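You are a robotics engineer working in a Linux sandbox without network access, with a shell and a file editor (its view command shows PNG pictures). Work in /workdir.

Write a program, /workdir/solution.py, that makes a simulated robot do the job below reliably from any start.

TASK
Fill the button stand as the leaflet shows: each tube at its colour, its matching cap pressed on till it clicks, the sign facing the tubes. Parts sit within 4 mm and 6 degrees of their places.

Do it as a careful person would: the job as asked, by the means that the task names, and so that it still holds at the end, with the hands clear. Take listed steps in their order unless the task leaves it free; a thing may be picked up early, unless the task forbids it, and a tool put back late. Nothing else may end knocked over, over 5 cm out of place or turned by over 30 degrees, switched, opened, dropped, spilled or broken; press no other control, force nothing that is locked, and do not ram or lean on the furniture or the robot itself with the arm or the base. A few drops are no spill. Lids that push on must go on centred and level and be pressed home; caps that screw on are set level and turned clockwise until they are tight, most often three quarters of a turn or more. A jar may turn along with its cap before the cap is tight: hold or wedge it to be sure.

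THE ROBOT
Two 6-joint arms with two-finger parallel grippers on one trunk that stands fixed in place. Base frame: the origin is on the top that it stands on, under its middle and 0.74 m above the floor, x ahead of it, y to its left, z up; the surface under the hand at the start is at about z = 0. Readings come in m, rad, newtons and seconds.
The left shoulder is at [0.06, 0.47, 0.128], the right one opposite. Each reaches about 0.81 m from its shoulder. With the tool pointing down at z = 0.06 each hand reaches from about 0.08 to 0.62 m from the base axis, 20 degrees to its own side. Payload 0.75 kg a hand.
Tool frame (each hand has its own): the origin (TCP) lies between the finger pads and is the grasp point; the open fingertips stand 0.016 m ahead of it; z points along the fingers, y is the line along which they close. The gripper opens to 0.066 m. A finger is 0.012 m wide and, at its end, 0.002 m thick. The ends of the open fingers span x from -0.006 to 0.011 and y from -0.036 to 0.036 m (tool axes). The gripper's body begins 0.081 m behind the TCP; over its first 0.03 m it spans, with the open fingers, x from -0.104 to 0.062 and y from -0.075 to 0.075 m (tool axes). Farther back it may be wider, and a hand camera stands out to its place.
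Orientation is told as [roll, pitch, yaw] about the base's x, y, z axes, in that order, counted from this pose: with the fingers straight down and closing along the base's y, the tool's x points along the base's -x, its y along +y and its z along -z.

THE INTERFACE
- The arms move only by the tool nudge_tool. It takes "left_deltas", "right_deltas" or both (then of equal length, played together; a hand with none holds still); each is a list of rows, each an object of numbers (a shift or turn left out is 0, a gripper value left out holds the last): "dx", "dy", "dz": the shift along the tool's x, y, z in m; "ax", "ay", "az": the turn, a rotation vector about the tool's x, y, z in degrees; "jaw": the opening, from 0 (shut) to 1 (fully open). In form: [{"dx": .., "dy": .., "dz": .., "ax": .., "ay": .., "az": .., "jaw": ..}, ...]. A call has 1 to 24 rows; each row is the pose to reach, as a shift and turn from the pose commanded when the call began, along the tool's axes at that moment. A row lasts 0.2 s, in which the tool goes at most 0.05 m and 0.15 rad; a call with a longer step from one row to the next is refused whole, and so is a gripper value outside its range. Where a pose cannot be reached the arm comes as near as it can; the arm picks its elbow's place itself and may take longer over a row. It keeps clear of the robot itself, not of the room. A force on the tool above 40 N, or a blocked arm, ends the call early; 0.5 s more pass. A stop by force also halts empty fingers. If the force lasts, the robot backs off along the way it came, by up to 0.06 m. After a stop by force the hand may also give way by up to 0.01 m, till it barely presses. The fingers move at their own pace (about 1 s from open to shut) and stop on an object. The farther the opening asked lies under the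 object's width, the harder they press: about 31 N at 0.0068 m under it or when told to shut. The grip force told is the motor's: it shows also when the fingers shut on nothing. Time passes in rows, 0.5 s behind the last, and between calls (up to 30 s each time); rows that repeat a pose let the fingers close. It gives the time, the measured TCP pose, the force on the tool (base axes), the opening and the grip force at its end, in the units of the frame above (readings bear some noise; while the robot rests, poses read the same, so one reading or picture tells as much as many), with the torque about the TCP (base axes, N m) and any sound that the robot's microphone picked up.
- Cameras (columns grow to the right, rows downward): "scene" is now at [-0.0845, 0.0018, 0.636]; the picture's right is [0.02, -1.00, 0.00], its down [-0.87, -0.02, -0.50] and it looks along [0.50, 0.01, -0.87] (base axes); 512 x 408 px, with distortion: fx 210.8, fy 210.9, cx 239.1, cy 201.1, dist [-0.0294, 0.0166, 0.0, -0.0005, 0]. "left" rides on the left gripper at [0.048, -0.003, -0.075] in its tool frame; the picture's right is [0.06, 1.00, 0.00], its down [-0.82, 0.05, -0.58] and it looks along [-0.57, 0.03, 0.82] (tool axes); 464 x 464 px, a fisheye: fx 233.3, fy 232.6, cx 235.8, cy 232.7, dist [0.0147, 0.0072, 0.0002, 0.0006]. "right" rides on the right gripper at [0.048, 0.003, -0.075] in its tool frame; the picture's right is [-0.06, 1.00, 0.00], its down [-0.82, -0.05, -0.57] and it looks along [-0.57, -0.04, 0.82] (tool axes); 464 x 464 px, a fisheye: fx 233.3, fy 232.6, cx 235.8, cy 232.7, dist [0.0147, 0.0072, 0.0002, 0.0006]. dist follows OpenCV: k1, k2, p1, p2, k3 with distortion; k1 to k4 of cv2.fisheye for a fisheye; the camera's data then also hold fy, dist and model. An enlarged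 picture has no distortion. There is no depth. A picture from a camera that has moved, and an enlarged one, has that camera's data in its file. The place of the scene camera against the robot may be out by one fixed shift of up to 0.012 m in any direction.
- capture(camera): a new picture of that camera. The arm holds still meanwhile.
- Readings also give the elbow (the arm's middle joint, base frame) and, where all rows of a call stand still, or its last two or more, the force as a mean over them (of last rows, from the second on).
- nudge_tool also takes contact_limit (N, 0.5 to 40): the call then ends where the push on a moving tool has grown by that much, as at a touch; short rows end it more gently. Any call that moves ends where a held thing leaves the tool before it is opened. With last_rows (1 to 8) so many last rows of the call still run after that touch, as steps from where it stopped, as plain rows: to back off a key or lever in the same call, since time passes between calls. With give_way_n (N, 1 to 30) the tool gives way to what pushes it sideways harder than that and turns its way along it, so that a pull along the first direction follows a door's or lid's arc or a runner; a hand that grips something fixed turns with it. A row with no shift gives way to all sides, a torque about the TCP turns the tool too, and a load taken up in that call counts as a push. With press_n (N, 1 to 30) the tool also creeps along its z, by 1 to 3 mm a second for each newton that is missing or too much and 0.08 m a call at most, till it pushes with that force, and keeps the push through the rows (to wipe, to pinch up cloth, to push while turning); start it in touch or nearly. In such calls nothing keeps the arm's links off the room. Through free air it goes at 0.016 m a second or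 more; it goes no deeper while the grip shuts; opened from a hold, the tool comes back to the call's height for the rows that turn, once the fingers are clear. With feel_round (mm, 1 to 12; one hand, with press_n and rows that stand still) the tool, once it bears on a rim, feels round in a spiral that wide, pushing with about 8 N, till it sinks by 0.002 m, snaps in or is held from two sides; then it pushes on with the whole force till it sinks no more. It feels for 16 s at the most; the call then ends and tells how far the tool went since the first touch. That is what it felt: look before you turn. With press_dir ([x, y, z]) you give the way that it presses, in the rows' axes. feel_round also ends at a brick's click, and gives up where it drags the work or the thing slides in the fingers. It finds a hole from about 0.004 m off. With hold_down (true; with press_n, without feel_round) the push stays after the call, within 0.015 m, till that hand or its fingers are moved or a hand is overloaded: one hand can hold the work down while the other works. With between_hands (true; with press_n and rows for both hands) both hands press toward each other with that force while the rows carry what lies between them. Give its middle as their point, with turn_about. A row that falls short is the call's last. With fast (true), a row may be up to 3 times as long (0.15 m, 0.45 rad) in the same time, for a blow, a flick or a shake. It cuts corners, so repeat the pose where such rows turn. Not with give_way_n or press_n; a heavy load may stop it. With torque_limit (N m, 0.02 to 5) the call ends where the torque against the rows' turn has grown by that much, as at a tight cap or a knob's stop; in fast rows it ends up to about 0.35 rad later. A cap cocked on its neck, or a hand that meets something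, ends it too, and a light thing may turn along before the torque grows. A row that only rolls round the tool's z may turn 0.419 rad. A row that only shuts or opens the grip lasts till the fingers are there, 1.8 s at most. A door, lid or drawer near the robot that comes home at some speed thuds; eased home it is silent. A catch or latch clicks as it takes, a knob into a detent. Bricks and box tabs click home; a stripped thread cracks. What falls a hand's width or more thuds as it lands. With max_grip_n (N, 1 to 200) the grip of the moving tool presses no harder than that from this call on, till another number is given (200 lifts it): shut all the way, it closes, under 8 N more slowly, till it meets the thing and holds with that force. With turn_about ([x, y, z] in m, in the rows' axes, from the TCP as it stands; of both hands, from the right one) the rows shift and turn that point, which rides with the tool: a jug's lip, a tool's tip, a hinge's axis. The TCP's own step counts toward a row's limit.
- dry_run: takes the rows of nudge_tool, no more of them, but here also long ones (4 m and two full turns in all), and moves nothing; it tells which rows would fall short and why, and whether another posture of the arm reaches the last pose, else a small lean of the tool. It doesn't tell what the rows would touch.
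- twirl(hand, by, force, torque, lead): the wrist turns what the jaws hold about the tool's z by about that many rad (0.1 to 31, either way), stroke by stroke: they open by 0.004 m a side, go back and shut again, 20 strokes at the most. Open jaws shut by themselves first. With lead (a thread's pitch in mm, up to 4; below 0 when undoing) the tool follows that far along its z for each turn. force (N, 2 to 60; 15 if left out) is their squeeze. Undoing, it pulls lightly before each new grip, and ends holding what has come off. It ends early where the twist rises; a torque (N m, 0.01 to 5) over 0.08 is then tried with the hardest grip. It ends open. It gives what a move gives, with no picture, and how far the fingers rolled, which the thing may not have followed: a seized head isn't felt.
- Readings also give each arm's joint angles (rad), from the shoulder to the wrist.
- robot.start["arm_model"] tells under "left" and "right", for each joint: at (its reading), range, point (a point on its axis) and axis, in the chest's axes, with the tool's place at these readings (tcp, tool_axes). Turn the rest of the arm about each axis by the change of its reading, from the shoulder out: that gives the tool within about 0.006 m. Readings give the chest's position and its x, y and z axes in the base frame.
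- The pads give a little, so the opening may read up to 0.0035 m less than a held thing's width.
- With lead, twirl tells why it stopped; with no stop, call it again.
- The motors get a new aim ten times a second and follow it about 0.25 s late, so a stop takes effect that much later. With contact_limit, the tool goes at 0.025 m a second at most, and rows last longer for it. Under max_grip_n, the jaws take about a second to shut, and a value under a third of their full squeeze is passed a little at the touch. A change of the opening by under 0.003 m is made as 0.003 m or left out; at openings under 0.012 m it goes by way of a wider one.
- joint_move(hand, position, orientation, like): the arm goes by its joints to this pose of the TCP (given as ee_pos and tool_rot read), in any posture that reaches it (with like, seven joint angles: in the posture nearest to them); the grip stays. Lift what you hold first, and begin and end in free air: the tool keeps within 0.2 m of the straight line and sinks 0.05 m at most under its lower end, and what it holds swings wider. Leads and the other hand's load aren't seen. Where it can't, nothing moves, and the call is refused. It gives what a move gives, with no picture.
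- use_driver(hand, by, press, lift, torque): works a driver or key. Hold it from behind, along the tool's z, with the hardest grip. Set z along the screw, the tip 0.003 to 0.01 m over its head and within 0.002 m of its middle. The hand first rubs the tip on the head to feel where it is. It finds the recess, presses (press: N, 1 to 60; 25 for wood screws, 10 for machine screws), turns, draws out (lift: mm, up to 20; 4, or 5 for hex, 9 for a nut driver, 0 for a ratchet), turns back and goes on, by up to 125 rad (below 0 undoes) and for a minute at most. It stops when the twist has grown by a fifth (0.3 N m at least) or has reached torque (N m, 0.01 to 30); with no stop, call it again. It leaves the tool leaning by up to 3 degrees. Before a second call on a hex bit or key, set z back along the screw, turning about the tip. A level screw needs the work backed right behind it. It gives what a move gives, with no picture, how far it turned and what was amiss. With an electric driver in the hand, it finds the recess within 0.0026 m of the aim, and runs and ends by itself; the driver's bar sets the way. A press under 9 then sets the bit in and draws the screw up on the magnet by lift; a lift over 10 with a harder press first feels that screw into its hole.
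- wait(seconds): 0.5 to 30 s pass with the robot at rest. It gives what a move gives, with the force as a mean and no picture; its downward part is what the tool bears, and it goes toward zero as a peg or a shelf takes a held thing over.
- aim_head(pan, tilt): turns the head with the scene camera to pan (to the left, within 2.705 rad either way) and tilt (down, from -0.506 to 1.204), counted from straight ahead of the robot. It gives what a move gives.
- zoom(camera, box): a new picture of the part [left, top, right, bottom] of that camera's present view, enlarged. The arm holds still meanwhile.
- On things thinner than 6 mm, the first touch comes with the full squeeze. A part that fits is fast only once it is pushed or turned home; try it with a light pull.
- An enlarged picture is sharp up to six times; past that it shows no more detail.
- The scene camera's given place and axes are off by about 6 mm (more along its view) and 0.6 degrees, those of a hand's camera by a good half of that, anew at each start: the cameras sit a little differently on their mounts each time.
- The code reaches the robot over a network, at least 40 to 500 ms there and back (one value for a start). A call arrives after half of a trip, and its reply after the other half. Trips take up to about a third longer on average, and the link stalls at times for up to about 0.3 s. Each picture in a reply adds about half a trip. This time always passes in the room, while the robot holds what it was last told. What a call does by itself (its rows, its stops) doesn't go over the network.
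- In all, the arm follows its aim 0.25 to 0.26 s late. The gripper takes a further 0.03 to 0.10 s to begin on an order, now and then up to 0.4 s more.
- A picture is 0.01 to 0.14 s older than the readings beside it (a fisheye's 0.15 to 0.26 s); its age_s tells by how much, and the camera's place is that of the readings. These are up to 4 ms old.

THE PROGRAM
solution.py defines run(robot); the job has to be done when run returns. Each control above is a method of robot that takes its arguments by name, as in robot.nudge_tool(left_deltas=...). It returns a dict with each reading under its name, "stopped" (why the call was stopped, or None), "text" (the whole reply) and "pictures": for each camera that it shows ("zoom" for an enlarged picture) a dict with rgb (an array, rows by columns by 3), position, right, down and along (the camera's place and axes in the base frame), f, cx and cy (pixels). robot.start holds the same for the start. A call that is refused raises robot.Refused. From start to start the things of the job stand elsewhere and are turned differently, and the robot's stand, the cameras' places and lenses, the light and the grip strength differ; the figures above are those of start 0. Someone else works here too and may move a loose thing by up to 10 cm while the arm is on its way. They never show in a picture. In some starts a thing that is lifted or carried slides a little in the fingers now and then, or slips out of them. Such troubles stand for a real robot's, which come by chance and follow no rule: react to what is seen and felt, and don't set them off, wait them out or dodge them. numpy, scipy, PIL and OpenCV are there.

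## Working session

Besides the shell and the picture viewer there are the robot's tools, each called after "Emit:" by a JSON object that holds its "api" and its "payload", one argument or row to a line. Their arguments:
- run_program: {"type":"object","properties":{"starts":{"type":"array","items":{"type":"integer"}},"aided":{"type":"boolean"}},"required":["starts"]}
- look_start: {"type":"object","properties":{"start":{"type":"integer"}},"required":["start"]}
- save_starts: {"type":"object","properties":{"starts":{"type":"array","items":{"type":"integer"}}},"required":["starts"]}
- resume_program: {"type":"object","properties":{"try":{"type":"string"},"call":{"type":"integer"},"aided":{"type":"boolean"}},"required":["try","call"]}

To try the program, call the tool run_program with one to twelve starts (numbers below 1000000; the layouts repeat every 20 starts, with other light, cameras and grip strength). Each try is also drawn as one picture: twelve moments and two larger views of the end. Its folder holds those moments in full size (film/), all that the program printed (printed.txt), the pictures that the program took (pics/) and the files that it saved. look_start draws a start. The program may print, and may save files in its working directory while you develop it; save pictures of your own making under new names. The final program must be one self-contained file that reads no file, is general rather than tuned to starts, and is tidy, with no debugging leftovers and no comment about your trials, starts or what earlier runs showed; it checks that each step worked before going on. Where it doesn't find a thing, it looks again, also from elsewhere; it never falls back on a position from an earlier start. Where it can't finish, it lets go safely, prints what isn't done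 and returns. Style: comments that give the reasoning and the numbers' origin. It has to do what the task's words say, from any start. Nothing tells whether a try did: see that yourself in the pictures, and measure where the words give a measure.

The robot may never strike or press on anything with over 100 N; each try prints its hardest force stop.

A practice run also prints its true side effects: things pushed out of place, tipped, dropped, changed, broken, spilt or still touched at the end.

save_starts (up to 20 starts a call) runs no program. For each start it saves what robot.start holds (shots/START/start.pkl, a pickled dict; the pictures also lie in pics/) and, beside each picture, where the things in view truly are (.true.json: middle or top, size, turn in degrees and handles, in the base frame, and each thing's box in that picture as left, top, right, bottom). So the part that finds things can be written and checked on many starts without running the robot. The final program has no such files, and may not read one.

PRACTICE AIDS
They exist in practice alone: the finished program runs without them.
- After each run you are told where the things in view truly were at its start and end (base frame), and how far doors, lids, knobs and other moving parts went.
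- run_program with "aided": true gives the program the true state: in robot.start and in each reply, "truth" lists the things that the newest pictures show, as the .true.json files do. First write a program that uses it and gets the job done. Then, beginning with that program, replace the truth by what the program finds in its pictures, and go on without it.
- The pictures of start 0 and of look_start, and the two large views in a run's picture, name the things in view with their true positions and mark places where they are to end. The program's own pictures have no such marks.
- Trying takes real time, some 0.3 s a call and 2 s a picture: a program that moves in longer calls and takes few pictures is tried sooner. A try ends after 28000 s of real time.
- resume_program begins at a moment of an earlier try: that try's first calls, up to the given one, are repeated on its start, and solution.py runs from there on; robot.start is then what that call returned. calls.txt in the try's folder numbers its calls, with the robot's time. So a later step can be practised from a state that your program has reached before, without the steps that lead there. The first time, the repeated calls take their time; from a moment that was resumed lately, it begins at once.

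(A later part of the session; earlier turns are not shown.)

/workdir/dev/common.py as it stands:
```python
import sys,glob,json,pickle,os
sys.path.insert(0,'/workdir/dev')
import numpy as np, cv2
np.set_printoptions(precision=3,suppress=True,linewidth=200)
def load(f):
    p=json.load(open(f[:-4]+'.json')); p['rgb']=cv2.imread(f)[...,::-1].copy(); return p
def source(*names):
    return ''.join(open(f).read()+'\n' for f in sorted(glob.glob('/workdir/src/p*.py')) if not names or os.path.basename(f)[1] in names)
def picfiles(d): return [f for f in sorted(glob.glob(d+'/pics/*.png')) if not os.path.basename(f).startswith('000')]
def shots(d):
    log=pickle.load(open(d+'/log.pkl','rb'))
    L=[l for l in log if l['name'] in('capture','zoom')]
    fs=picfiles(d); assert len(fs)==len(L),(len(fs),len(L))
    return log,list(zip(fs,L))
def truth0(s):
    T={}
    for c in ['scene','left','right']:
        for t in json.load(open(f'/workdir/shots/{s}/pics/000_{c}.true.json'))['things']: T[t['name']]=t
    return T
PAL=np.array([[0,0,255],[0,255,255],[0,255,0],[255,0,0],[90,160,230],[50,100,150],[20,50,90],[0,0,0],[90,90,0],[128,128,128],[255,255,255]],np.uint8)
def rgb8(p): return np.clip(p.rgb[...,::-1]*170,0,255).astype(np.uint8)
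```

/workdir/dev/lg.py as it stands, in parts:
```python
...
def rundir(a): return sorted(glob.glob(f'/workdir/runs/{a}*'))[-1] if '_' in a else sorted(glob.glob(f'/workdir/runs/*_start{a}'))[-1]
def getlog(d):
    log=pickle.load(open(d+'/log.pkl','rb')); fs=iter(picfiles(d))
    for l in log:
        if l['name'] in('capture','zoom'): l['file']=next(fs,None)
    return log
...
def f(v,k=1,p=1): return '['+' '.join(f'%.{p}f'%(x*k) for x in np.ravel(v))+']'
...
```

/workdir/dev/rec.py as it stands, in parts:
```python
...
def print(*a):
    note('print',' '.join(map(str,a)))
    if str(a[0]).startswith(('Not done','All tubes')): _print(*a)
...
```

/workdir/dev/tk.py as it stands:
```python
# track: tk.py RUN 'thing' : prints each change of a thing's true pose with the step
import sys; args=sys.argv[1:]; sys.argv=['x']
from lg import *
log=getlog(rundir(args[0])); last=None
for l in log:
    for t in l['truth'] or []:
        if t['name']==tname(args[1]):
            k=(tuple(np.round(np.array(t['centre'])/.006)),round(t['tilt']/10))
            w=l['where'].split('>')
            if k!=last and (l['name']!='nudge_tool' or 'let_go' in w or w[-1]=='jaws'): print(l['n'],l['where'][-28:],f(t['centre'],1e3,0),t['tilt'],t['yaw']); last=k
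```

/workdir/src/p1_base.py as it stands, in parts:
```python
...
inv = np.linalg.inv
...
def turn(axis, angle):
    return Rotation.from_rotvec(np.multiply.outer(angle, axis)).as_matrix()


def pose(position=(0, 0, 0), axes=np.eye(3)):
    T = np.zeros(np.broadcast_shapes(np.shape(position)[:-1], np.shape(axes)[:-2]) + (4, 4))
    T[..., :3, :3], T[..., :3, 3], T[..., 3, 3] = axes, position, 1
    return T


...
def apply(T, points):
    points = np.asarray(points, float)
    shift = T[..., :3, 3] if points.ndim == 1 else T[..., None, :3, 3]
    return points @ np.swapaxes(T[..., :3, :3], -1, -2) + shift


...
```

Emit:
{"api": "run_program", "payload": {
  "starts": [19,110,107,109,100,101,102,103,104,105],
  "aided": true
}}

```text
start 19: the program ran to its end; ended at 633 s after 377 calls; force stops 0; side effects: none; picture: runs/021_start19/film.png
truly, at the start (base frame, m): button stand middle [0.4, -0.107, 0.02], turned -131.0 degrees; red button tube middle [0.485, 0.11, 0.045], turned -113.0 degrees; yellow button tube middle [0.38, 0.228, 0.045], turned -104.0 degrees; green button tube middle [0.21, 0.057, 0.045], turned -73.0 degrees; blue button tube middle [0.376, 0.136, 0.045], turned -99.0 degrees; buttons sign middle [0.479, -0.34, 0.085], turned -75.0 degrees; red button cap middle [0.371, -0.279, 0.01], turned -73.0 degrees; yellow button cap middle [0.188, -0.192, 0.01], turned 70.0 degrees; green button cap middle [0.347, -0.359, 0.01], turned -154.0 degrees; blue button cap middle [0.226, -0.283, 0.01], turned 70.0 degrees; sign holder middle [0.479, -0.34, 0.015], turned -75.0 degrees; leaflet middle [0.653, -0.006, 0.133], turned -92.0 degrees
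truly, at the end (base frame, m): button stand middle [0.4, -0.107, 0.02], turned -131.0 degrees; red button tube middle [0.449, -0.034, 0.059], turned -123.0 degrees; yellow button tube middle [0.411, -0.078, 0.059], turned -176.0 degrees; green button tube middle [0.372, -0.121, 0.059], turned -99.0 degrees; blue button tube middle [0.334, -0.164, 0.059], turned -154.0 degrees; buttons sign middle [0.427, -0.129, 0.094], turned -131.0 degrees; red button cap middle [0.449, -0.034, 0.1], turned -115.0 degrees; yellow button cap middle [0.411, -0.078, 0.1], turned 43.0 degrees; green button cap middle [0.372, -0.121, 0.1], turned -135.0 degrees; blue button cap middle [0.334, -0.164, 0.1], turned 44.0 degrees; orange sieve middle [0.26, 0.458, 0.012], turned -65.0 degrees; purple sieve middle [0.385, 0.458, 0.012], turned 35.0 degrees; catch pan middle [0.26, 0.588, 0.012], turned -90.0 degrees; green sieve middle [0.385, 0.588, 0.012], turned -15.0 degrees; sign holder middle [0.474, -0.342, 0.015], turned -75.0 degrees; bead funnel middle [0.495, 0.61, 0.035], turned -90.0 degrees
All tubes, caps and the sign are in place.

start 110: the program ran to its end; ended at 705 s after 394 calls; force stops 0; side effects: none; picture: runs/021_start110/film.png
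truly, at the start (base frame, m): button stand middle [0.391, -0.097, 0.02], turned 168.0 degrees; red button tube middle [0.447, 0.19, 0.045], turned -102.0 degrees; yellow button tube middle [0.35, 0.226, 0.045], turned 156.0 degrees; green button tube middle [0.139, 0.012, 0.045], turned 136.0 degrees; blue button tube middle [0.464, 0.126, 0.045], turned 36.0 degrees; buttons sign middle [0.492, -0.364, 0.085], turned -95.0 degrees; red button cap middle [0.387, -0.249, 0.01], turned -114.0 degrees; yellow button cap middle [0.298, -0.224, 0.01], turned 177.0 degrees; green button cap middle [0.22, -0.293, 0.01], turned -76.0 degrees; blue button cap middle [0.091, -0.281, 0.01], turned -74.0 degrees; sign holder middle [0.492, -0.364, 0.015], turned -95.0 degrees; leaflet middle [0.653, -0.009, 0.133], turned -93.0 degrees
truly, at the end (base frame, m): button stand middle [0.391, -0.097, 0.02], turned 168.0 degrees; red button tube middle [0.48, -0.103, 0.059], turned 146.0 degrees; yellow button tube middle [0.422, -0.091, 0.059], turned 53.0 degrees; green button tube middle [0.365, -0.08, 0.059], turned 94.0 degrees; blue button tube middle [0.309, -0.068, 0.059], turned 27.0 degrees; buttons sign middle [0.384, -0.134, 0.094], turned 168.0 degrees; red button cap middle [0.48, -0.103, 0.1], turned -81.0 degrees; yellow button cap middle [0.422, -0.091, 0.1], turned 166.0 degrees; green button cap middle [0.365, -0.08, 0.1], turned -87.0 degrees; blue button cap middle [0.309, -0.068, 0.1], turned -115.0 degrees; orange sieve middle [0.26, 0.458, 0.012], turned -65.0 degrees; purple sieve middle [0.385, 0.458, 0.012], turned 35.0 degrees; catch pan middle [0.26, 0.588, 0.012], turned -90.0 degrees; green sieve middle [0.385, 0.588, 0.012], turned -15.0 degrees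; sign holder middle [0.491, -0.364, 0.015], turned -96.0 degrees; bead funnel middle [0.495, 0.61, 0.035], turned -90.0 degrees
All tubes, caps and the sign are in place.

start 107: the program ran to its end; ended at 647 s after 362 calls; force stops 0; side effects: none; picture: runs/021_start107/film.png
truly, at the start (base frame, m): button stand middle [0.318, -0.006, 0.02], turned 10.0 degrees; red button tube middle [0.282, 0.3, 0.045], turned -11.0 degrees; yellow button tube middle [0.416, 0.229, 0.045], turned 76.0 degrees; green button tube middle [0.073, 0.081, 0.045], turned -174.0 degrees; blue button tube middle [0.259, 0.138, 0.045], turned -102.0 degrees; buttons sign middle [0.425, -0.269, 0.085], turned -108.0 degrees; red button cap middle [0.304, -0.125, 0.01], turned 4.0 degrees; yellow button cap middle [0.07, -0.141, 0.01], turned 158.0 degrees; green button cap middle [0.208, -0.325, 0.01], turned -57.0 degrees; blue button cap middle [0.157, -0.184, 0.01], turned -99.0 degrees; sign holder middle [0.425, -0.269, 0.015], turned -108.0 degrees; leaflet middle [0.598, 0.153, 0.133], turned -88.0 degrees
truly, at the end (base frame, m): button stand middle [0.318, -0.006, 0.02], turned 10.0 degrees; red button tube middle [0.234, -0.033, 0.059], turned -46.0 degrees; yellow button tube middle [0.291, -0.022, 0.059], turned 86.0 degrees; green button tube middle [0.348, -0.013, 0.059], turned 98.0 degrees; blue button tube middle [0.406, -0.002, 0.059], turned -93.0 degrees; buttons sign middle [0.311, 0.031, 0.094], turned 10.0 degrees; red button cap middle [0.234, -0.033, 0.1], turned -15.0 degrees; yellow button cap middle [0.291, -0.022, 0.1], turned 92.0 degrees; green button cap middle [0.348, -0.013, 0.1], turned -2.0 degrees; blue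 button cap middle [0.406, -0.002, 0.1], turned -71.0 degrees; purple sieve middle [0.335, 0.558, 0.012], turned 35.0 degrees; orange sieve middle [0.21, 0.558, 0.012], turned -65.0 degrees; sign holder middle [0.421, -0.269, 0.015], turned -108.0 degrees; green sieve middle [0.335, 0.688, 0.012], turned -15.0 degrees; catch pan middle [0.21, 0.688, 0.012], turned -90.0 degrees; bead funnel middle [0.445, 0.71, 0.035], turned -90.0 degrees
All tubes, caps and the sign are in place.

start 109: the program ran to its end; ended at 641 s after 359 calls; force stops 0; side effects: none; picture: runs/021_start109/film.png
truly, at the start (base frame, m): button stand middle [0.33, 0.014, 0.02], turned 43.0 degrees; red button tube middle [0.201, 0.323, 0.045], turned 79.0 degrees; yellow button tube middle [0.341, 0.379, 0.045], turned -104.0 degrees; green button tube middle [0.142, 0.238, 0.045], turned -133.0 degrees; blue button tube middle [0.379, 0.305, 0.045], turned 13.0 degrees; buttons sign middle [0.432, -0.289, 0.085], turned -90.0 degrees; red button cap middle [0.319, -0.185, 0.01], turned -112.0 degrees; yellow button cap middle [0.123, -0.15, 0.01], turned 43.0 degrees; green button cap middle [0.352, -0.287, 0.01], turned 9.0 degrees; blue button cap middle [0.247, -0.306, 0.01], turned -76.0 degrees; sign holder middle [0.432, -0.289, 0.015], turned -90.0 degrees; leaflet middle [0.627, 0.043, 0.133], turned -85.0 degrees
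truly, at the end (base frame, m): button stand middle [0.33, 0.014, 0.02], turned 43.0 degrees; red button tube middle [0.274, -0.055, 0.059], turned 3.0 degrees; yellow button tube middle [0.317, -0.016, 0.059], turned -172.0 degrees; green button tube middle [0.36, 0.024, 0.059], turned -149.0 degrees; blue button tube middle [0.403, 0.063, 0.059], turned -35.0 degrees; buttons sign middle [0.305, 0.042, 0.094], turned 43.0 degrees; red button cap middle [0.274, -0.055, 0.1], turned -107.0 degrees; yellow button cap middle [0.317, -0.016, 0.1], turned 26.0 degrees; green button cap middle [0.36, 0.024, 0.1], turned 69.0 degrees; blue button cap middle [0.403, 0.063, 0.1], turned 13.0 degrees; orange sieve middle [0.26, 0.558, 0.012], turned -65.0 degrees; purple sieve middle [0.385, 0.558, 0.012], turned 35.0 degrees; sign holder middle [0.428, -0.29, 0.015], turned -91.0 degrees; catch pan middle [0.26, 0.688, 0.012], turned -90.0 degrees; green sieve middle [0.385, 0.688, 0.012], turned -15.0 degrees; bead funnel middle [0.495, 0.71, 0.035], turned -90.0 degrees
All tubes, caps and the sign are in place.

start 100: the program ran to its end; ended at 638 s after 380 calls; force stops 0; side effects: none; picture: runs/021_start100/film.png
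truly, at the start (base frame, m): button stand middle [0.374, -0.044, 0.02], turned 59.0 degrees; red button tube middle [0.272, 0.271, 0.045], turned 178.0 degrees; yellow button tube middle [0.259, 0.212, 0.045], turned 80.0 degrees; green button tube middle [0.174, 0.058, 0.045], turned 1.0 degrees; blue button tube middle [0.431, 0.181, 0.045], turned -19.0 degrees; buttons sign middle [0.453, -0.293, 0.085], turned -95.0 degrees; red button cap middle [0.355, -0.302, 0.01], turned -96.0 degrees; yellow button cap middle [0.221, -0.192, 0.01], turned -1.0 degrees; green button cap middle [0.253, -0.277, 0.01], turned -143.0 degrees; blue button cap middle [0.113, -0.202, 0.01], turned 154.0 degrees; leaflet middle [0.632, 0.091, 0.133], turned -88.0 degrees; sign holder middle [0.453, -0.293, 0.015], turned -95.0 degrees
truly, at the end (base frame, m): button stand middle [0.374, -0.044, 0.02], turned 59.0 degrees; red button tube middle [0.34, -0.125, 0.059], turned 127.0 degrees; yellow button tube middle [0.369, -0.076, 0.059], turned 37.0 degrees; green button tube middle [0.399, -0.026, 0.059], turned -30.0 degrees; blue button tube middle [0.428, 0.025, 0.059], turned -50.0 degrees; buttons sign middle [0.341, -0.024, 0.094], turned 59.0 degrees; red button cap middle [0.34, -0.125, 0.1], turned -148.0 degrees; yellow button cap middle [0.369, -0.076, 0.1], turned -1.0 degrees; green button cap middle [0.399, -0.026, 0.1], turned 172.0 degrees; blue button cap middle [0.428, 0.025, 0.1], turned -176.0 degrees; orange sieve middle [0.26, 0.508, 0.012], turned -65.0 degrees; purple sieve middle [0.385, 0.508, 0.012], turned 35.0 degrees; catch pan middle [0.26, 0.638, 0.012], turned -90.0 degrees; green sieve middle [0.385, 0.638, 0.012], turned -15.0 degrees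; sign holder middle [0.454, -0.293, 0.015], turned -96.0 degrees; bead funnel middle [0.495, 0.66, 0.035], turned -90.0 degrees
All tubes, caps and the sign are in place.

start 101: the program ran to its end; ended at 920 s after 513 calls; force stops 0; side effects: none; picture: runs/021_start101/film.png
truly, at the start (base frame, m): button stand middle [0.278, 0.047, 0.02], turned 171.0 degrees; red button tube middle [0.405, 0.305, 0.045], turned -159.0 degrees; yellow button tube middle [0.324, 0.302, 0.045], turned -139.0 degrees; green button tube middle [0.19, 0.182, 0.045], turned -180.0 degrees; blue button tube middle [0.361, 0.232, 0.045], turned -19.0 degrees; buttons sign middle [0.346, -0.249, 0.085], turned -93.0 degrees; red button cap middle [0.28, -0.124, 0.01], turned -35.0 degrees; yellow button cap middle [0.096, -0.189, 0.01], turned -132.0 degrees; green button cap middle [0.232, -0.207, 0.01], turned 127.0 degrees; blue button cap middle [0.234, -0.318, 0.01], turned 19.0 degrees; sign holder middle [0.346, -0.249, 0.015], turned -93.0 degrees; leaflet middle [0.563, 0.043, 0.133], turned -94.0 degrees
truly, at the end (base frame, m): button stand middle [0.276, 0.041, 0.02], turned 173.0 degrees; red button tube middle [0.364, 0.042, 0.059], turned -177.0 degrees; yellow button tube middle [0.306, 0.049, 0.059], turned -161.0 degrees; green button tube middle [0.25, 0.057, 0.059], turned -156.0 degrees; blue button tube middle [0.192, 0.065, 0.059], turned -26.0 degrees; buttons sign middle [0.273, 0.007, 0.094], turned 173.0 degrees; red button cap middle [0.364, 0.042, 0.1], turned -27.0 degrees; yellow button cap middle [0.306, 0.049, 0.1], turned 131.0 degrees; green button cap middle [0.25, 0.057, 0.1], turned 161.0 degrees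; blue button cap middle [0.192, 0.065, 0.1], turned -32.0 degrees; purple sieve middle [0.335, 0.608, 0.012], turned 35.0 degrees; sign holder middle [0.341, -0.25, 0.015], turned -93.0 degrees; orange sieve middle [0.21, 0.608, 0.012], turned -65.0 degrees; green sieve middle [0.335, 0.738, 0.012], turned -15.0 degrees; catch pan middle [0.21, 0.738, 0.012], turned -90.0 degrees; bead funnel middle [0.445, 0.76, 0.035], turned -90.0 degrees
All tubes, caps and the sign are in place.

start 102: the program ran to its end; ended at 713 s after 456 calls; force stops 0; side effects: none; picture: runs/021_start102/film.png
truly, at the start (base frame, m): button stand middle [0.255, 0.022, 0.02], turned -21.0 degrees; red button tube middle [0.411, 0.355, 0.045], turned 113.0 degrees; yellow button tube middle [0.406, 0.283, 0.045], turned 52.0 degrees; green button tube middle [0.209, 0.207, 0.045], turned -143.0 degrees; blue button tube middle [0.272, 0.222, 0.045], turned -81.0 degrees; buttons sign middle [0.39, -0.273, 0.085], turned -91.0 degrees; red button cap middle [0.275, -0.153, 0.01], turned 97.0 degrees; yellow button cap middle [0.134, -0.119, 0.01], turned 170.0 degrees; green button cap middle [0.216, -0.189, 0.01], turned -91.0 degrees; blue button cap middle [0.201, -0.257, 0.01], turned 63.0 degrees; sign holder middle [0.39, -0.273, 0.015], turned -91.0 degrees; leaflet middle [0.566, 0.004, 0.133], turned -85.0 degrees; purple sieve middle [0.335, 0.558, 0.012], turned 35.0 degrees
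truly, at the end (base frame, m): button stand middle [0.337, 0.222, 0.02], turned -27.0 degrees; red button tube middle [0.253, 0.25, 0.059], turned 63.0 degrees; yellow button tube middle [0.305, 0.224, 0.059], turned 18.0 degrees; green button tube middle [0.357, 0.198, 0.059], turned -160.0 degrees; blue button tube middle [0.409, 0.171, 0.059], turned -94.0 degrees; buttons sign middle [0.353, 0.256, 0.094], turned -27.0 degrees; red button cap middle [0.253, 0.25, 0.1], turned 136.0 degrees; yellow button cap middle [0.305, 0.224, 0.1], turned -164.0 degrees; green button cap middle [0.357, 0.198, 0.1], turned -140.0 degrees; blue button cap middle [0.409, 0.171, 0.1], turned -25.0 degrees; sign holder middle [0.386, -0.273, 0.015], turned -91.0 degrees; purple sieve middle [0.335, 0.558, 0.012], turned 35.0 degrees; orange sieve middle [0.21, 0.558, 0.012], turned -65.0 degrees; leaflet middle [0.575, 0.003, 0.133], turned -88.0 degrees; green sieve middle [0.335, 0.688, 0.012], turned -15.0 degrees
Not done: sign

start 103: the program ran to its end; ended at 1636 s after 929 calls; force stops 1, the hardest at 40 N; side effects: none; picture: runs/021_start103/film.png
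truly, at the start (base frame, m): button stand middle [0.397, 0.043, 0.02], turned 2.0 degrees; red button tube middle [0.438, 0.226, 0.045], turned -106.0 degrees; yellow button tube middle [0.384, 0.37, 0.045], turned 138.0 degrees; green button tube middle [0.282, 0.178, 0.045], turned 44.0 degrees; blue button tube middle [0.285, 0.262, 0.045], turned 141.0 degrees; buttons sign middle [0.479, -0.209, 0.085], turned -81.0 degrees; red button cap middle [0.301, -0.121, 0.01], turned 64.0 degrees; yellow button cap middle [0.222, -0.014, 0.01], turned 156.0 degrees; green button cap middle [0.27, -0.285, 0.01], turned -113.0 degrees; blue button cap middle [0.105, -0.133, 0.01], turned 168.0 degrees; sign holder middle [0.479, -0.209, 0.015], turned -81.0 degrees; leaflet middle [0.643, 0.114, 0.133], turned -92.0 degrees
truly, at the end (base frame, m): button stand middle [0.297, 0.168, 0.02], turned -8.0 degrees; red button tube middle [0.209, 0.169, 0.059], turned -141.0 degrees; yellow button tube middle [0.266, 0.16, 0.059], turned 115.0 degrees; green button tube middle [0.324, 0.152, 0.059], turned 59.0 degrees; blue button tube middle [0.381, 0.143, 0.059], turned -166.0 degrees; buttons sign middle [0.325, 0.273, 0.026], turned -8.0 degrees; red button cap middle [0.209, 0.169, 0.1], turned 89.0 degrees; yellow button cap middle [0.266, 0.16, 0.1], turned 117.0 degrees; green button cap middle [0.324, 0.152, 0.1], turned -171.0 degrees; blue button cap middle [0.381, 0.143, 0.1], turned -156.0 degrees; orange sieve middle [0.26, 0.558, 0.012], turned -65.0 degrees; purple sieve middle [0.385, 0.558, 0.012], turned 35.0 degrees; catch pan middle [0.26, 0.688, 0.012], turned -90.0 degrees; green sieve middle [0.385, 0.688, 0.012], turned -15.0 degrees; sign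 holder middle [0.476, -0.21, 0.015], turned -81.0 degrees; bead funnel middle [0.495, 0.71, 0.035], turned -90.0 degrees
Not done: sign

start 104: the program ran to its end; ended at 801 s after 393 calls; force stops 0; side effects: none; picture: runs/021_start104/film.png
truly, at the start (base frame, m): button stand middle [0.4, -0.065, 0.02], turned 15.0 degrees; red button tube middle [0.286, 0.284, 0.045], turned 56.0 degrees; yellow button tube middle [0.358, 0.252, 0.045], turned -144.0 degrees; green button tube middle [0.173, 0.13, 0.045], turned -43.0 degrees; blue button tube middle [0.306, 0.17, 0.045], turned 95.0 degrees; buttons sign middle [0.452, -0.361, 0.085], turned -65.0 degrees; red button cap middle [0.349, -0.214, 0.01], turned 104.0 degrees; yellow button cap middle [0.143, -0.113, 0.01], turned 96.0 degrees; green button cap middle [0.317, -0.287, 0.01], turned 28.0 degrees; blue button cap middle [0.25, -0.279, 0.01], turned 119.0 degrees; sign holder middle [0.452, -0.361, 0.015], turned -65.0 degrees; leaflet middle [0.658, 0.043, 0.133], turned -91.0 degrees; purple sieve middle [0.385, 0.458, 0.012], turned 35.0 degrees; orange sieve middle [0.26, 0.458, 0.012], turned -65.0 degrees
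truly, at the end (base frame, m): button stand middle [0.4, -0.065, 0.02], turned 15.0 degrees; red button tube middle [0.318, -0.1, 0.059], turned 68.0 degrees; yellow button tube middle [0.376, -0.084, 0.059], turned 142.0 degrees; green button tube middle [0.431, -0.069, 0.059], turned -89.0 degrees; blue button tube middle [0.487, -0.054, 0.059], turned 35.0 degrees; buttons sign middle [0.39, -0.028, 0.094], turned 15.0 degrees; red button cap middle [0.318, -0.1, 0.1], turned 135.0 degrees; yellow button cap middle [0.376, -0.084, 0.1], turned 93.0 degrees; green button cap middle [0.431, -0.069, 0.1], turned 90.0 degrees; blue button cap middle [0.487, -0.054, 0.1], turned 75.0 degrees; orange sieve middle [0.26, 0.458, 0.012], turned -65.0 degrees; purple sieve middle [0.385, 0.458, 0.012], turned 35.0 degrees; catch pan middle [0.26, 0.588, 0.012], turned -90.0 degrees; sign holder middle [0.449, -0.363, 0.015], turned -66.0 degrees; green sieve middle [0.385, 0.588, 0.012], turned -15.0 degrees; bead funnel middle [0.495, 0.61, 0.035], turned -90.0 degrees
All tubes, caps and the sign are in place.

start 105: the program ran to its end; ended at 620 s after 381 calls; force stops 0; side effects: none; picture: runs/021_start105/film.png
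truly, at the start (base frame, m): button stand middle [0.373, 0.026, 0.02], turned 13.0 degrees; red button tube middle [0.312, 0.306, 0.045], turned -133.0 degrees; yellow button tube middle [0.384, 0.295, 0.045], turned 89.0 degrees; green button tube middle [0.299, 0.217, 0.045], turned -4.0 degrees; blue button tube middle [0.442, 0.17, 0.045], turned -175.0 degrees; buttons sign middle [0.48, -0.265, 0.085], turned -89.0 degrees; red button cap middle [0.305, -0.103, 0.01], turned -55.0 degrees; yellow button cap middle [0.121, -0.078, 0.01], turned 152.0 degrees; green button cap middle [0.212, -0.282, 0.01], turned -91.0 degrees; blue button cap middle [0.305, -0.181, 0.01], turned 21.0 degrees; sign holder middle [0.48, -0.265, 0.015], turned -89.0 degrees; leaflet middle [0.638, 0.072, 0.133], turned -94.0 degrees
truly, at the end (base frame, m): button stand middle [0.373, 0.026, 0.02], turned 13.0 degrees; red button tube middle [0.291, -0.006, 0.059], turned -165.0 degrees; yellow button tube middle [0.348, 0.007, 0.059], turned 102.0 degrees; green button tube middle [0.405, 0.021, 0.059], turned 24.0 degrees; blue button tube middle [0.461, 0.033, 0.059], turned -163.0 degrees; buttons sign middle [0.36, 0.062, 0.106], turned 13.0 degrees; red button cap middle [0.291, -0.006, 0.1], turned -85.0 degrees; yellow button cap middle [0.348, 0.007, 0.1], turned -105.0 degrees; green button cap middle [0.405, 0.021, 0.1], turned -168.0 degrees; blue button cap middle [0.461, 0.033, 0.1], turned -40.0 degrees; orange sieve middle [0.26, 0.558, 0.012], turned -65.0 degrees; purple sieve middle [0.385, 0.558, 0.012], turned 35.0 degrees; catch pan middle [0.26, 0.688, 0.012], turned -90.0 degrees; green sieve middle [0.385, 0.688, 0.012], turned -15.0 degrees;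 sign holder middle [0.48, -0.265, 0.015], turned -89.0 degrees; bead funnel middle [0.495, 0.71, 0.035], turned -90.0 degrees
All tubes, caps and the sign are in place.
```

```bash
cd /workdir/dev; python3 sm.py 021; for s in 102 105; do echo; python3 tk.py 021_start$s stand; python3 - <<E
import sys; sys.argv=['x']
from lg import *
log=getlog(rundir('021_start$s'))
for l in log:
    for n in l['notes']:
        if n[0]=='print' and n[1].startswith(('corn','end','sign')): print(l['n'],n[1])
E
done
```

```text
021_start19 377 snaps 4  tube[1.1 1.3 0.1 0.8] t0 cap[1.2 1.3 0.3 0.9] t0 sign[-1.1 -3.4 0.0] t3 
021_start100 380 snaps 4  tube[0.6 1.0 0.7 1.3] t0 cap[0.7 1.1 0.8 1.3] t0 sign[0.1 0.4 0.0] t0 
021_start101 513 snaps 4  tube[0.4 0.4 1.4 1.7] t0 cap[0.5 0.5 1.5 1.8] t0 sign[-1.2 -4.1 -0.0] t3 
     407:sign: it doesn't go into its slot
021_start102 456 snaps 4  tube[1.3 0.9 0.4 0.8] t0 cap[1.3 0.9 0.5 0.9] t0 sign[-1.2 -0.6 0.0] t0 
     381:sign: it doesn't go into its slot
     455:sign: the left arm has no free way
     455:sign: the left arm has no free way
     455:sign: the left arm has no free way
     455:sign: the left arm has no free way
     455:sign: the left arm has no free way
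     455:sign: the left arm has no free way
     455:sign: the left arm has no free way
     455:sign: the left arm has no free way
     455:sign: the left arm has no free way
     455:sign: the left arm has no free way
     455:sign: the left arm has no free way
     455:sign: the left arm has no free way
     455:sign: the left arm has no free way
     455:sign: the left arm has no free way
     455:left arm: the left arm has no free way
     456:Not done: sign
021_start103 929 snaps 4  tube[0.8 0.6 0.1 1.1] t0 cap[0.8 0.7 0.3 1.2] t0 sign[13.1 69.7 -68.0] t73 
     251:blue cap: it isn't where it was
     281:blue cap: it didn't click
     404:sign: it doesn't go into its slot
     516:sign: the left arm was stopped: stopped in row 7 (left hand): the force on the tool passed its limit at 40 N (the readings are from after the stop); the commanded pose is now the measured one
     592:sign: it isn't seen down in its slot
     620:sign: no camera shows it
     648:sign: no camera shows it
     676:sign: no camera shows it
     704:sign: no camera shows it
     732:sign: no camera shows it
     760:sign: no camera shows it
     788:sign: no camera shows it
     816:sign: no camera shows it
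     844:sign: no camera shows it
     872:sign: no camera shows it
     900:sign: no camera shows it
     928:sign: no camera shows it
     929:Not done: sign
021_start104 393 snaps 4  tube[1.4 0.9 0.1 0.2] t0 cap[1.4 1.0 0.3 0.3] t0 sign[-0.1 0.1 0.0] t0 
     247:yellow cap: it isn't where it was
021_start105 381 snaps 4  tube[0.7 1.0 1.1 1.0] t0 cap[0.8 1.0 1.1 1.1] t0 sign[-4.6 -0.2 12.0] t11 
     303:sign: the right arm has no free way
021_start107 362 snaps 4  tube[0.4 1.0 0.7 0.7] t0 cap[0.5 1.0 0.7 0.8] t0 sign[-0.5 -0.5 0.0] t0 
     257:blue cap: it isn't where it was
     309:sign: the right arm has no free way
021_start109 359 snaps 4  tube[1.0 1.4 1.2 2.0] t0 cap[1.1 1.5 1.2 2.0] t0 sign[0.8 -0.7 0.0] t0 
     266:blue cap: it met the tube's rim
021_start110 394 snaps 4  tube[1.4 0.3 0.8 1.0] t0 cap[1.5 0.4 0.8 1.1] t0 sign[-0.8 -0.6 -0.0] t0 
     44:red tube: the red tube left the fingers

1  [255 22 20] 0 -21.0
387 survey>survey [337 222 20] 0 -27.0
316 corners 0.0289 0.0293 [ 1.   0.8 29.1 -0.7 -0.2  0.4]
333 corners -0.0178 0.0031 [13.7 -1.5 -7.3  0.4 -8.6 -0.5]
337 corners -0.0212 0.0012 [  5.8  -6.1 -10.   -0.2  -9.2  -1.1]
341 corners -0.0252 0.0028 [ 12.7  -6.6 -11.2  -0.3 -11.6  -1. ]
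346 corners -0.0252 0.0030 [ 14.5  -8.6 -11.1  -0.8 -11.6  -1. ]
351 corners -0.0254 0.0034 [ 15.2  -7.5 -11.   -1.  -11.8  -0.4]
356 corners -0.0256 0.0033 [ 15.8  -6.5 -11.2  -1.2 -11.9  -0.1]
361 corners -0.0251 0.0032 [ 14.5  -4.9 -11.   -1.3 -11.7   0.2]
366 corners -0.0252 0.0035 [ 14.5  -4.2 -10.8  -1.4 -11.8   0.2]
371 corners -0.0251 0.0035 [ 14.   -3.3 -10.8  -1.4 -11.8  -0.1]
376 corners -0.0215 0.0029 [ 12.8  -2.9  -9.3  -1.5 -10.    0.2]
380 corners -0.0205 0.0028 [11.6 -1.7 -8.9 -1.8 -9.6  0.6]
381 sign: it doesn't go into its slot
398 corners 0.0333 0.0361 [-58.5  38.4  34.7   0.1   1.1   4.1]
431 corners -0.0042 0.0006 [-38.8  21.1  -1.8  -0.    2.    2.4]
441 corners -0.0153 0.0069 [17.  -1.9 -4.2  0.2 -9.1 -0.1]
445 corners -0.0240 -0.0103 [  1.5  -1.4 -17.2   0.4  -5.6  -0.3]
449 corners -0.0265 -0.0225 [  1.   -1.5 -24.5   0.3  -1.6  -0.2]
455 sign: the left arm has no free way
455 sign: the left arm has no free way
455 sign: the left arm has no free way
455 sign: the left arm has no free way
455 sign: the left arm has no free way
455 sign: the left arm has no free way
455 sign: the left arm has no free way
455 sign: the left arm has no free way
455 sign: the left arm has no free way
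455 sign: the left arm has no free way
455 sign: the left arm has no free way
455 sign: the left arm has no free way
455 sign: the left arm has no free way
455 sign: the left arm has no free way

1  [373 26 20] 0 13.0
369 deliver>put_sign>sight [374 25 23] 3 13.0
374 ign>release_sign>let_go>jaws [373 26 20] 0 13.0
375 put_sign>release_sign>let_go [373 25 21] 1 13.0
379 ign>check_sign>outside_views [373 26 20] 0 13.0
303 sign: the right arm has no free way
317 corners 0.0213 0.0223 [-1.4 -2.1 21.8 -0.9 -0.4  0.9]
340 corners -0.0178 0.0078 [ 22.   -1.5  -5.    0.  -10.5   0.2]
344 corners -0.0116 -0.0115 [-15.5   4.7 -11.5   1.1  -0.    0.4]
348 corners -0.0262 0.0008 [ 11.7  13.8 -12.7   1.2 -11.1   1.6]
353 corners -0.0269 0.0020 [ 16.5  15.7 -12.4   1.7 -11.9   1.8]
358 corners -0.0256 0.0033 [ 16.5   3.6 -11.1   3.4 -11.9   0.4]
363 corners -0.0203 -0.0179 [-28.8   2.  -19.1   5.9  -0.9   1.1]
367 corners -0.0306 -0.0103 [ -6.7   4.1 -20.4   6.6  -8.2   2.1]
371 corners -0.0288 -0.0250 [-27.4   2.6 -26.9   9.   -1.3   3.2]
380 end [ 0.7  0.6  0.8  0.9 -0.4 -0.2]
```

```bash
cd /workdir/dev; cat > sg.py <<'E'
# sg.py RUN : true sign pose in the true stand frame through the sign step
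import sys; args=sys.argv[1:]; sys.argv=['x']
from lg import *
log=getlog(rundir(args[0])); tr={}; on=False; a,b=(map(int,args[1].split('-')) if len(args)>1 else (0,9999))
S0=None
for l in log:
    new={t['name']:t for t in l['truth'] or []}; tr.update(new)
    if 'put_sign' in l['where'] or 'check_sign' in l['where']: on=True
    if not on or not a<=l['n']<=b: continue
    st=tr['button stand']; S=pose(st['centre'][:2]+[.04],turn(Z,np.radians(st['yaw'])))
    if S0 is None: S0=S
    o=f"{l['n']} {l['where'][-22:]} {l['name'][:4]}"
    if l['name']=='nudge_tool':
        h=next(k[:-7] for k in l['kw'] if k.endswith('_deltas')); s=l['state']; A=l['arms'][h]
        T=inv(l['stand'])@A['tool']; r=l['kw'][h+'_deltas'][1]
        d=T[:3,:3]@[r['dx'],r['dy'],r['dz']]
        o+=f" {h[0]} cmd{f(d,1e3)} tcp{f(T[:3,3],1e3)} F{f(S[:3,:3].T@s[h+'_contact_force'])}"+(' STOP' if l['stopped'] else '')
    if 'buttons sign' in new and l['name']!='nudge_tool':
        t=new['buttons sign']; o+=f" true{f(apply(inv(S),t['centre'])-[0,.0382,.054],1e3)} t{t['tilt']} yaw{t['yaw']-st['yaw']:.0f} stand{f(apply(inv(S0),st['centre'])[:2],1e3,0)} t{st['tilt']}"
    for n in l['notes']:
        if n[0]=='print': o+=' || '+n[1]
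        elif n[1]['thing']=='sign' and l['kw']['camera']=='scene': o+=f" |{n[1]['hits']}/{n[1]['share']:.2f}"
    if l['name']=='nudge_tool' or '||' in o or '|' in o: print(o)
E
python3 sg.py 021_start102 300-392
```

```text
310 st_watcher>park>travel nudg r cmd[-110.5 -64.4 45.5] tcp[147.5 -315.9 275.7] F[-0.5 -0.5 -0.7]
313 eliver>put_sign>travel nudg l cmd[-145.9 93.3 11.8] tcp[-27.7 40.3 181.3] F[0.1 0.4 1.1]
315 gn>sight>outside_views zoom true[1.3 3.0 54.0] t1 yaw0 stand[0 0] t0 |191/0.36 |191/0.36 |60/0.11 |103/0.20 |192/0.36 |192/0.36 |193/0.37 |35/0.07
316 gn>sight>outside_views zoom true[1.3 3.0 54.0] t1 yaw0 stand[0 0] t0 || corners 0.0289 0.0293 [ 1.   0.8 29.1 -0.7 -0.2  0.4]
317 >put_sign>hover>settle nudg l cmd[-3.0 -0.3 -21.4] tcp[-34.6 37.9 163.1] F[0.5 -1.0 2.1]
318 >put_sign>hover>settle nudg l cmd[0.6 0.9 1.1] tcp[-34.7 38.7 164.2] F[0.6 -0.3 0.5]
319 >put_sign>hover>settle nudg l cmd[0.6 -0.1 -0.3] tcp[-34.1 38.1 164.0] F[-0.3 -0.6 -0.3]
320 >put_sign>hover>settle nudg l cmd[-0.0 0.4 -0.1] tcp[-34.1 39.1 161.7] F[0.4 -0.1 0.5]
322 er>sight>outside_views zoom true[5.8 2.6 40.0] t9 yaw0 stand[0 0] t0 |171/0.32 |167/0.32 |156/0.30 |168/0.32 |168/0.32 |170/0.32 |12/0.02 |10/0.02
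324 >put_sign>hover>settle nudg l cmd[-1.4 -0.6 0.7] tcp[-35.0 38.1 164.2] F[0.2 0.2 1.0]
325 >put_sign>hover>settle nudg l cmd[-0.4 0.5 -1.3] tcp[-35.6 38.9 162.5] F[1.4 -0.5 -0.1]
327 er>sight>outside_views zoom true[3.9 1.9 41.0] t9 yaw0 stand[0 0] t0 |175/0.33 |177/0.34 |181/0.34 |177/0.34 |176/0.33 |176/0.33 |24/0.05 |15/0.03
329 deliver>put_sign nudg l cmd[0.6 4.5 -18.7] tcp[-38.3 39.5 139.1] F[0.3 -1.9 -1.2]
330 deliver>put_sign nudg l cmd[0.1 -3.6 -3.3] tcp[-37.8 36.7 138.5] F[0.5 -0.1 1.2]
332 gn>sight>outside_views zoom true[1.5 -0.1 16.0] t9 yaw0 stand[0 0] t0 |179/0.34 |180/0.34 |178/0.34 |169/0.32 |170/0.32 |159/0.30 |23/0.04 |16/0.03
333 gn>sight>outside_views zoom true[1.5 -0.1 16.0] t9 yaw0 stand[0 0] t0 || corners -0.0178 0.0031 [13.7 -1.5 -7.3  0.4 -8.6 -0.5]
334 deliver>put_sign>guide nudg l cmd[-6.0 -1.0 -8.1] tcp[-45.6 33.7 136.3] F[-5.4 2.0 7.3]
336 gn>sight>outside_views zoom true[-7.3 -2.4 14.0] t9 yaw0 stand[0 0] t0 |180/0.34 |32/0.06 |147/0.28 |181/0.34 |65/0.12 |14/0.03 |14/0.03 |11/0.02
337 gn>sight>outside_views zoom true[-7.3 -2.4 14.0] t9 yaw0 stand[0 0] t0 || corners -0.0212 0.0012 [  5.8  -6.1 -10.   -0.2  -9.2  -1.1]
338 deliver>put_sign>guide nudg l cmd[4.0 -1.3 -6.0] tcp[-40.8 33.8 133.2] F[-6.2 2.3 10.7]
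340 gn>sight>outside_views zoom true[-3.2 -1.9 13.0] t12 yaw0 stand[0 0] t0 |168/0.32 |21/0.04 |163/0.31 |163/0.31 |30/0.06 |13/0.02 |22/0.04 |11/0.02
341 gn>sight>outside_views zoom true[-2.8 -2.9 13.0] t12 yaw0 stand[0 0] t0 || corners -0.0252 0.0028 [ 12.7  -6.6 -11.2  -0.3 -11.6  -1. ]
342 deliver>put_sign>guide nudg l cmd[3.6 -1.4 -2.5] tcp[-36.5 33.1 132.0] F[-6.9 3.6 13.9]
343 deliver>put_sign>guide nudg l cmd[0.0 0.0 -0.6] tcp[-36.4 33.0 132.0] F[-5.2 3.3 13.2]
345 gn>sight>outside_views zoom true[-1.9 -2.5 13.0] t12 yaw0 stand[0 0] t0 |52/0.10 |17/0.03 |170/0.32 |64/0.12 |27/0.05 |17/0.03 |19/0.04 |12/0.02
346 gn>sight>outside_views zoom true[-1.9 -2.5 13.0] t12 yaw0 stand[0 0] t0 || corners -0.0252 0.0030 [ 14.5  -8.6 -11.1  -0.8 -11.6  -1. ]
347 deliver>put_sign>guide nudg l cmd[1.8 -0.9 -2.7] tcp[-33.3 33.9 130.6] F[-4.6 3.6 15.6]
348 deliver>put_sign>guide nudg l cmd[0.0 0.0 -0.6] tcp[-33.2 33.7 130.6] F[-4.3 2.4 17.0]
350 gn>sight>outside_views zoom true[-1.0 -2.2 13.0] t12 yaw0 stand[0 0] t0 |38/0.07 |22/0.04 |157/0.30 |52/0.10 |23/0.04 |16/0.03 |15/0.03 |13/0.02
351 gn>sight>outside_views zoom true[-1.0 -2.2 13.0] t12 yaw0 stand[0 0] t0 || corners -0.0254 0.0034 [ 15.2  -7.5 -11.   -1.  -11.8  -0.4]
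352 deliver>put_sign>guide nudg l cmd[1.8 -0.6 -1.3] tcp[-29.9 35.1 127.7] F[-3.0 2.4 16.8]
353 deliver>put_sign>guide nudg l cmd[0.0 0.0 -2.5] tcp[-29.8 35.0 127.7] F[-4.0 2.3 17.7]
355 gn>sight>outside_views zoom true[-1.3 -1.2 13.0] t12 yaw0 stand[0 0] t0 |171/0.32 |25/0.05 |172/0.33 |47/0.09 |30/0.06 |18/0.03 |17/0.03 |10/0.02
356 gn>sight>outside_views zoom true[-1.3 -1.2 13.0] t12 yaw0 stand[0 0] t0 || corners -0.0256 0.0033 [ 15.8  -6.5 -11.2  -1.2 -11.9  -0.1]
357 deliver>put_sign>guide nudg l cmd[1.1 -0.2 -1.4] tcp[-28.5 36.0 125.1] F[0.1 1.9 17.8]
358 deliver>put_sign>guide nudg l cmd[0.0 0.0 -2.5] tcp[-28.5 36.4 125.0] F[-0.5 1.8 19.1]
360 gn>sight>outside_views zoom true[-1.3 -1.2 13.0] t12 yaw0 stand[0 0] t0 |35/0.07 |25/0.05 |154/0.29 |155/0.29 |29/0.05 |19/0.04 |14/0.03 |14/0.03
361 gn>sight>outside_views zoom true[-1.3 -1.2 13.0] t12 yaw0 stand[0 0] t0 || corners -0.0251 0.0032 [ 14.5  -4.9 -11.   -1.3 -11.7   0.2]
362 deliver>put_sign>guide nudg l cmd[1.2 0.2 -2.3] tcp[-27.0 37.5 121.1] F[-0.2 2.7 19.0]
363 deliver>put_sign>guide nudg l cmd[-0.0 0.0 -2.5] tcp[-27.1 37.3 120.9] F[-1.2 3.2 20.9]
365 gn>sight>outside_views zoom true[-1.7 -0.3 13.0] t12 yaw0 stand[0 0] t0 |73/0.14 |25/0.05 |169/0.32 |136/0.26 |33/0.06 |18/0.03 |14/0.03 |12/0.02
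366 gn>sight>outside_views zoom true[-1.7 -0.3 13.0] t12 yaw0 stand[0 0] t0 || corners -0.0252 0.0035 [ 14.5  -4.2 -10.8  -1.4 -11.8   0.2]
367 deliver>put_sign>guide nudg l cmd[0.9 0.5 -2.5] tcp[-26.7 38.6 116.7] F[-0.8 2.5 20.5]
368 deliver>put_sign>guide nudg l cmd[-0.0 0.0 -2.5] tcp[-26.8 38.3 116.6] F[0.8 2.1 22.2]
370 gn>sight>outside_views zoom true[-2.1 0.6 13.0] t12 yaw0 stand[0 0] t0 |43/0.08 |24/0.05 |167/0.32 |65/0.12 |48/0.09 |13/0.02 |12/0.02 |13/0.02
371 gn>sight>outside_views zoom true[-2.1 0.6 13.0] t12 yaw0 stand[0 0] t0 || corners -0.0251 0.0035 [ 14.   -3.3 -10.8  -1.4 -11.8  -0.1]
372 deliver>put_sign>guide nudg l cmd[1.2 0.6 -2.3] tcp[-23.9 39.2 118.4] F[1.5 0.5 18.0]
373 deliver>put_sign>guide nudg l cmd[0.4 0.1 -2.5] tcp[-24.0 39.2 118.5] F[2.3 1.8 21.8]
375 gn>sight>outside_views zoom true[-1.1 1.0 14.0] t10 yaw0 stand[0 0] t0 |171/0.32 |170/0.32 |72/0.14 |89/0.17 |172/0.33 |151/0.29 |126/0.24 |20/0.04
376 gn>sight>outside_views zoom true[-1.1 1.0 14.0] t10 yaw0 stand[0 0] t0 || corners -0.0215 0.0029 [ 12.8  -2.9  -9.3  -1.5 -10.    0.2]
377 deliver>put_sign>guide nudg l cmd[-1.6 0.6 -7.6] tcp[-24.3 41.2 119.0] F[3.4 0.9 19.2]
379 gn>sight>outside_views zoom true[-1.5 1.9 15.0] t10 yaw0 stand[0 0] t0 |182/0.34 |183/0.35 |158/0.30 |177/0.34 |171/0.32 |143/0.27 |129/0.24 |21/0.04
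380 gn>sight>outside_views zoom true[-1.5 1.9 15.0] t10 yaw0 stand[0 0] t0 || corners -0.0205 0.0028 [11.6 -1.7 -8.9 -1.8 -9.6  0.6]
381 deliver>put_sign>guide nudg l cmd[-1.4 0.5 -8.4] tcp[-24.7 42.3 119.8] F[7.8 -0.6 23.7] || sign: it doesn't go into its slot
382 survey>park>travel nudg l cmd[-0.5 -1.6 45.2] tcp[-24.9 42.6 120.0] F[8.4 -0.6 19.3]
383 survey>park>travel nudg l cmd[-0.3 -1.9 45.0] tcp[-25.5 43.3 120.2] F[8.5 -0.1 16.3]
384 survey>park>travel nudg l cmd[0.3 -2.6 44.7] tcp[-25.9 44.5 120.4] F[10.4 -0.1 14.0]
385 survey>park>travel nudg l cmd[-224.4 297.5 43.7] tcp[-118.1 387.7 228.4] F[2.1 0.8 0.5]
386 survey>park>travel nudg r cmd[-115.9 -60.9 39.5] tcp[197.3 -428.2 230.5] F[-0.4 -0.9 1.1]
392 st_watcher>park>travel nudg r cmd[-114.2 -50.0 54.1] tcp[208.9 -504.6 273.1] F[0.4 0.1 1.4]
```

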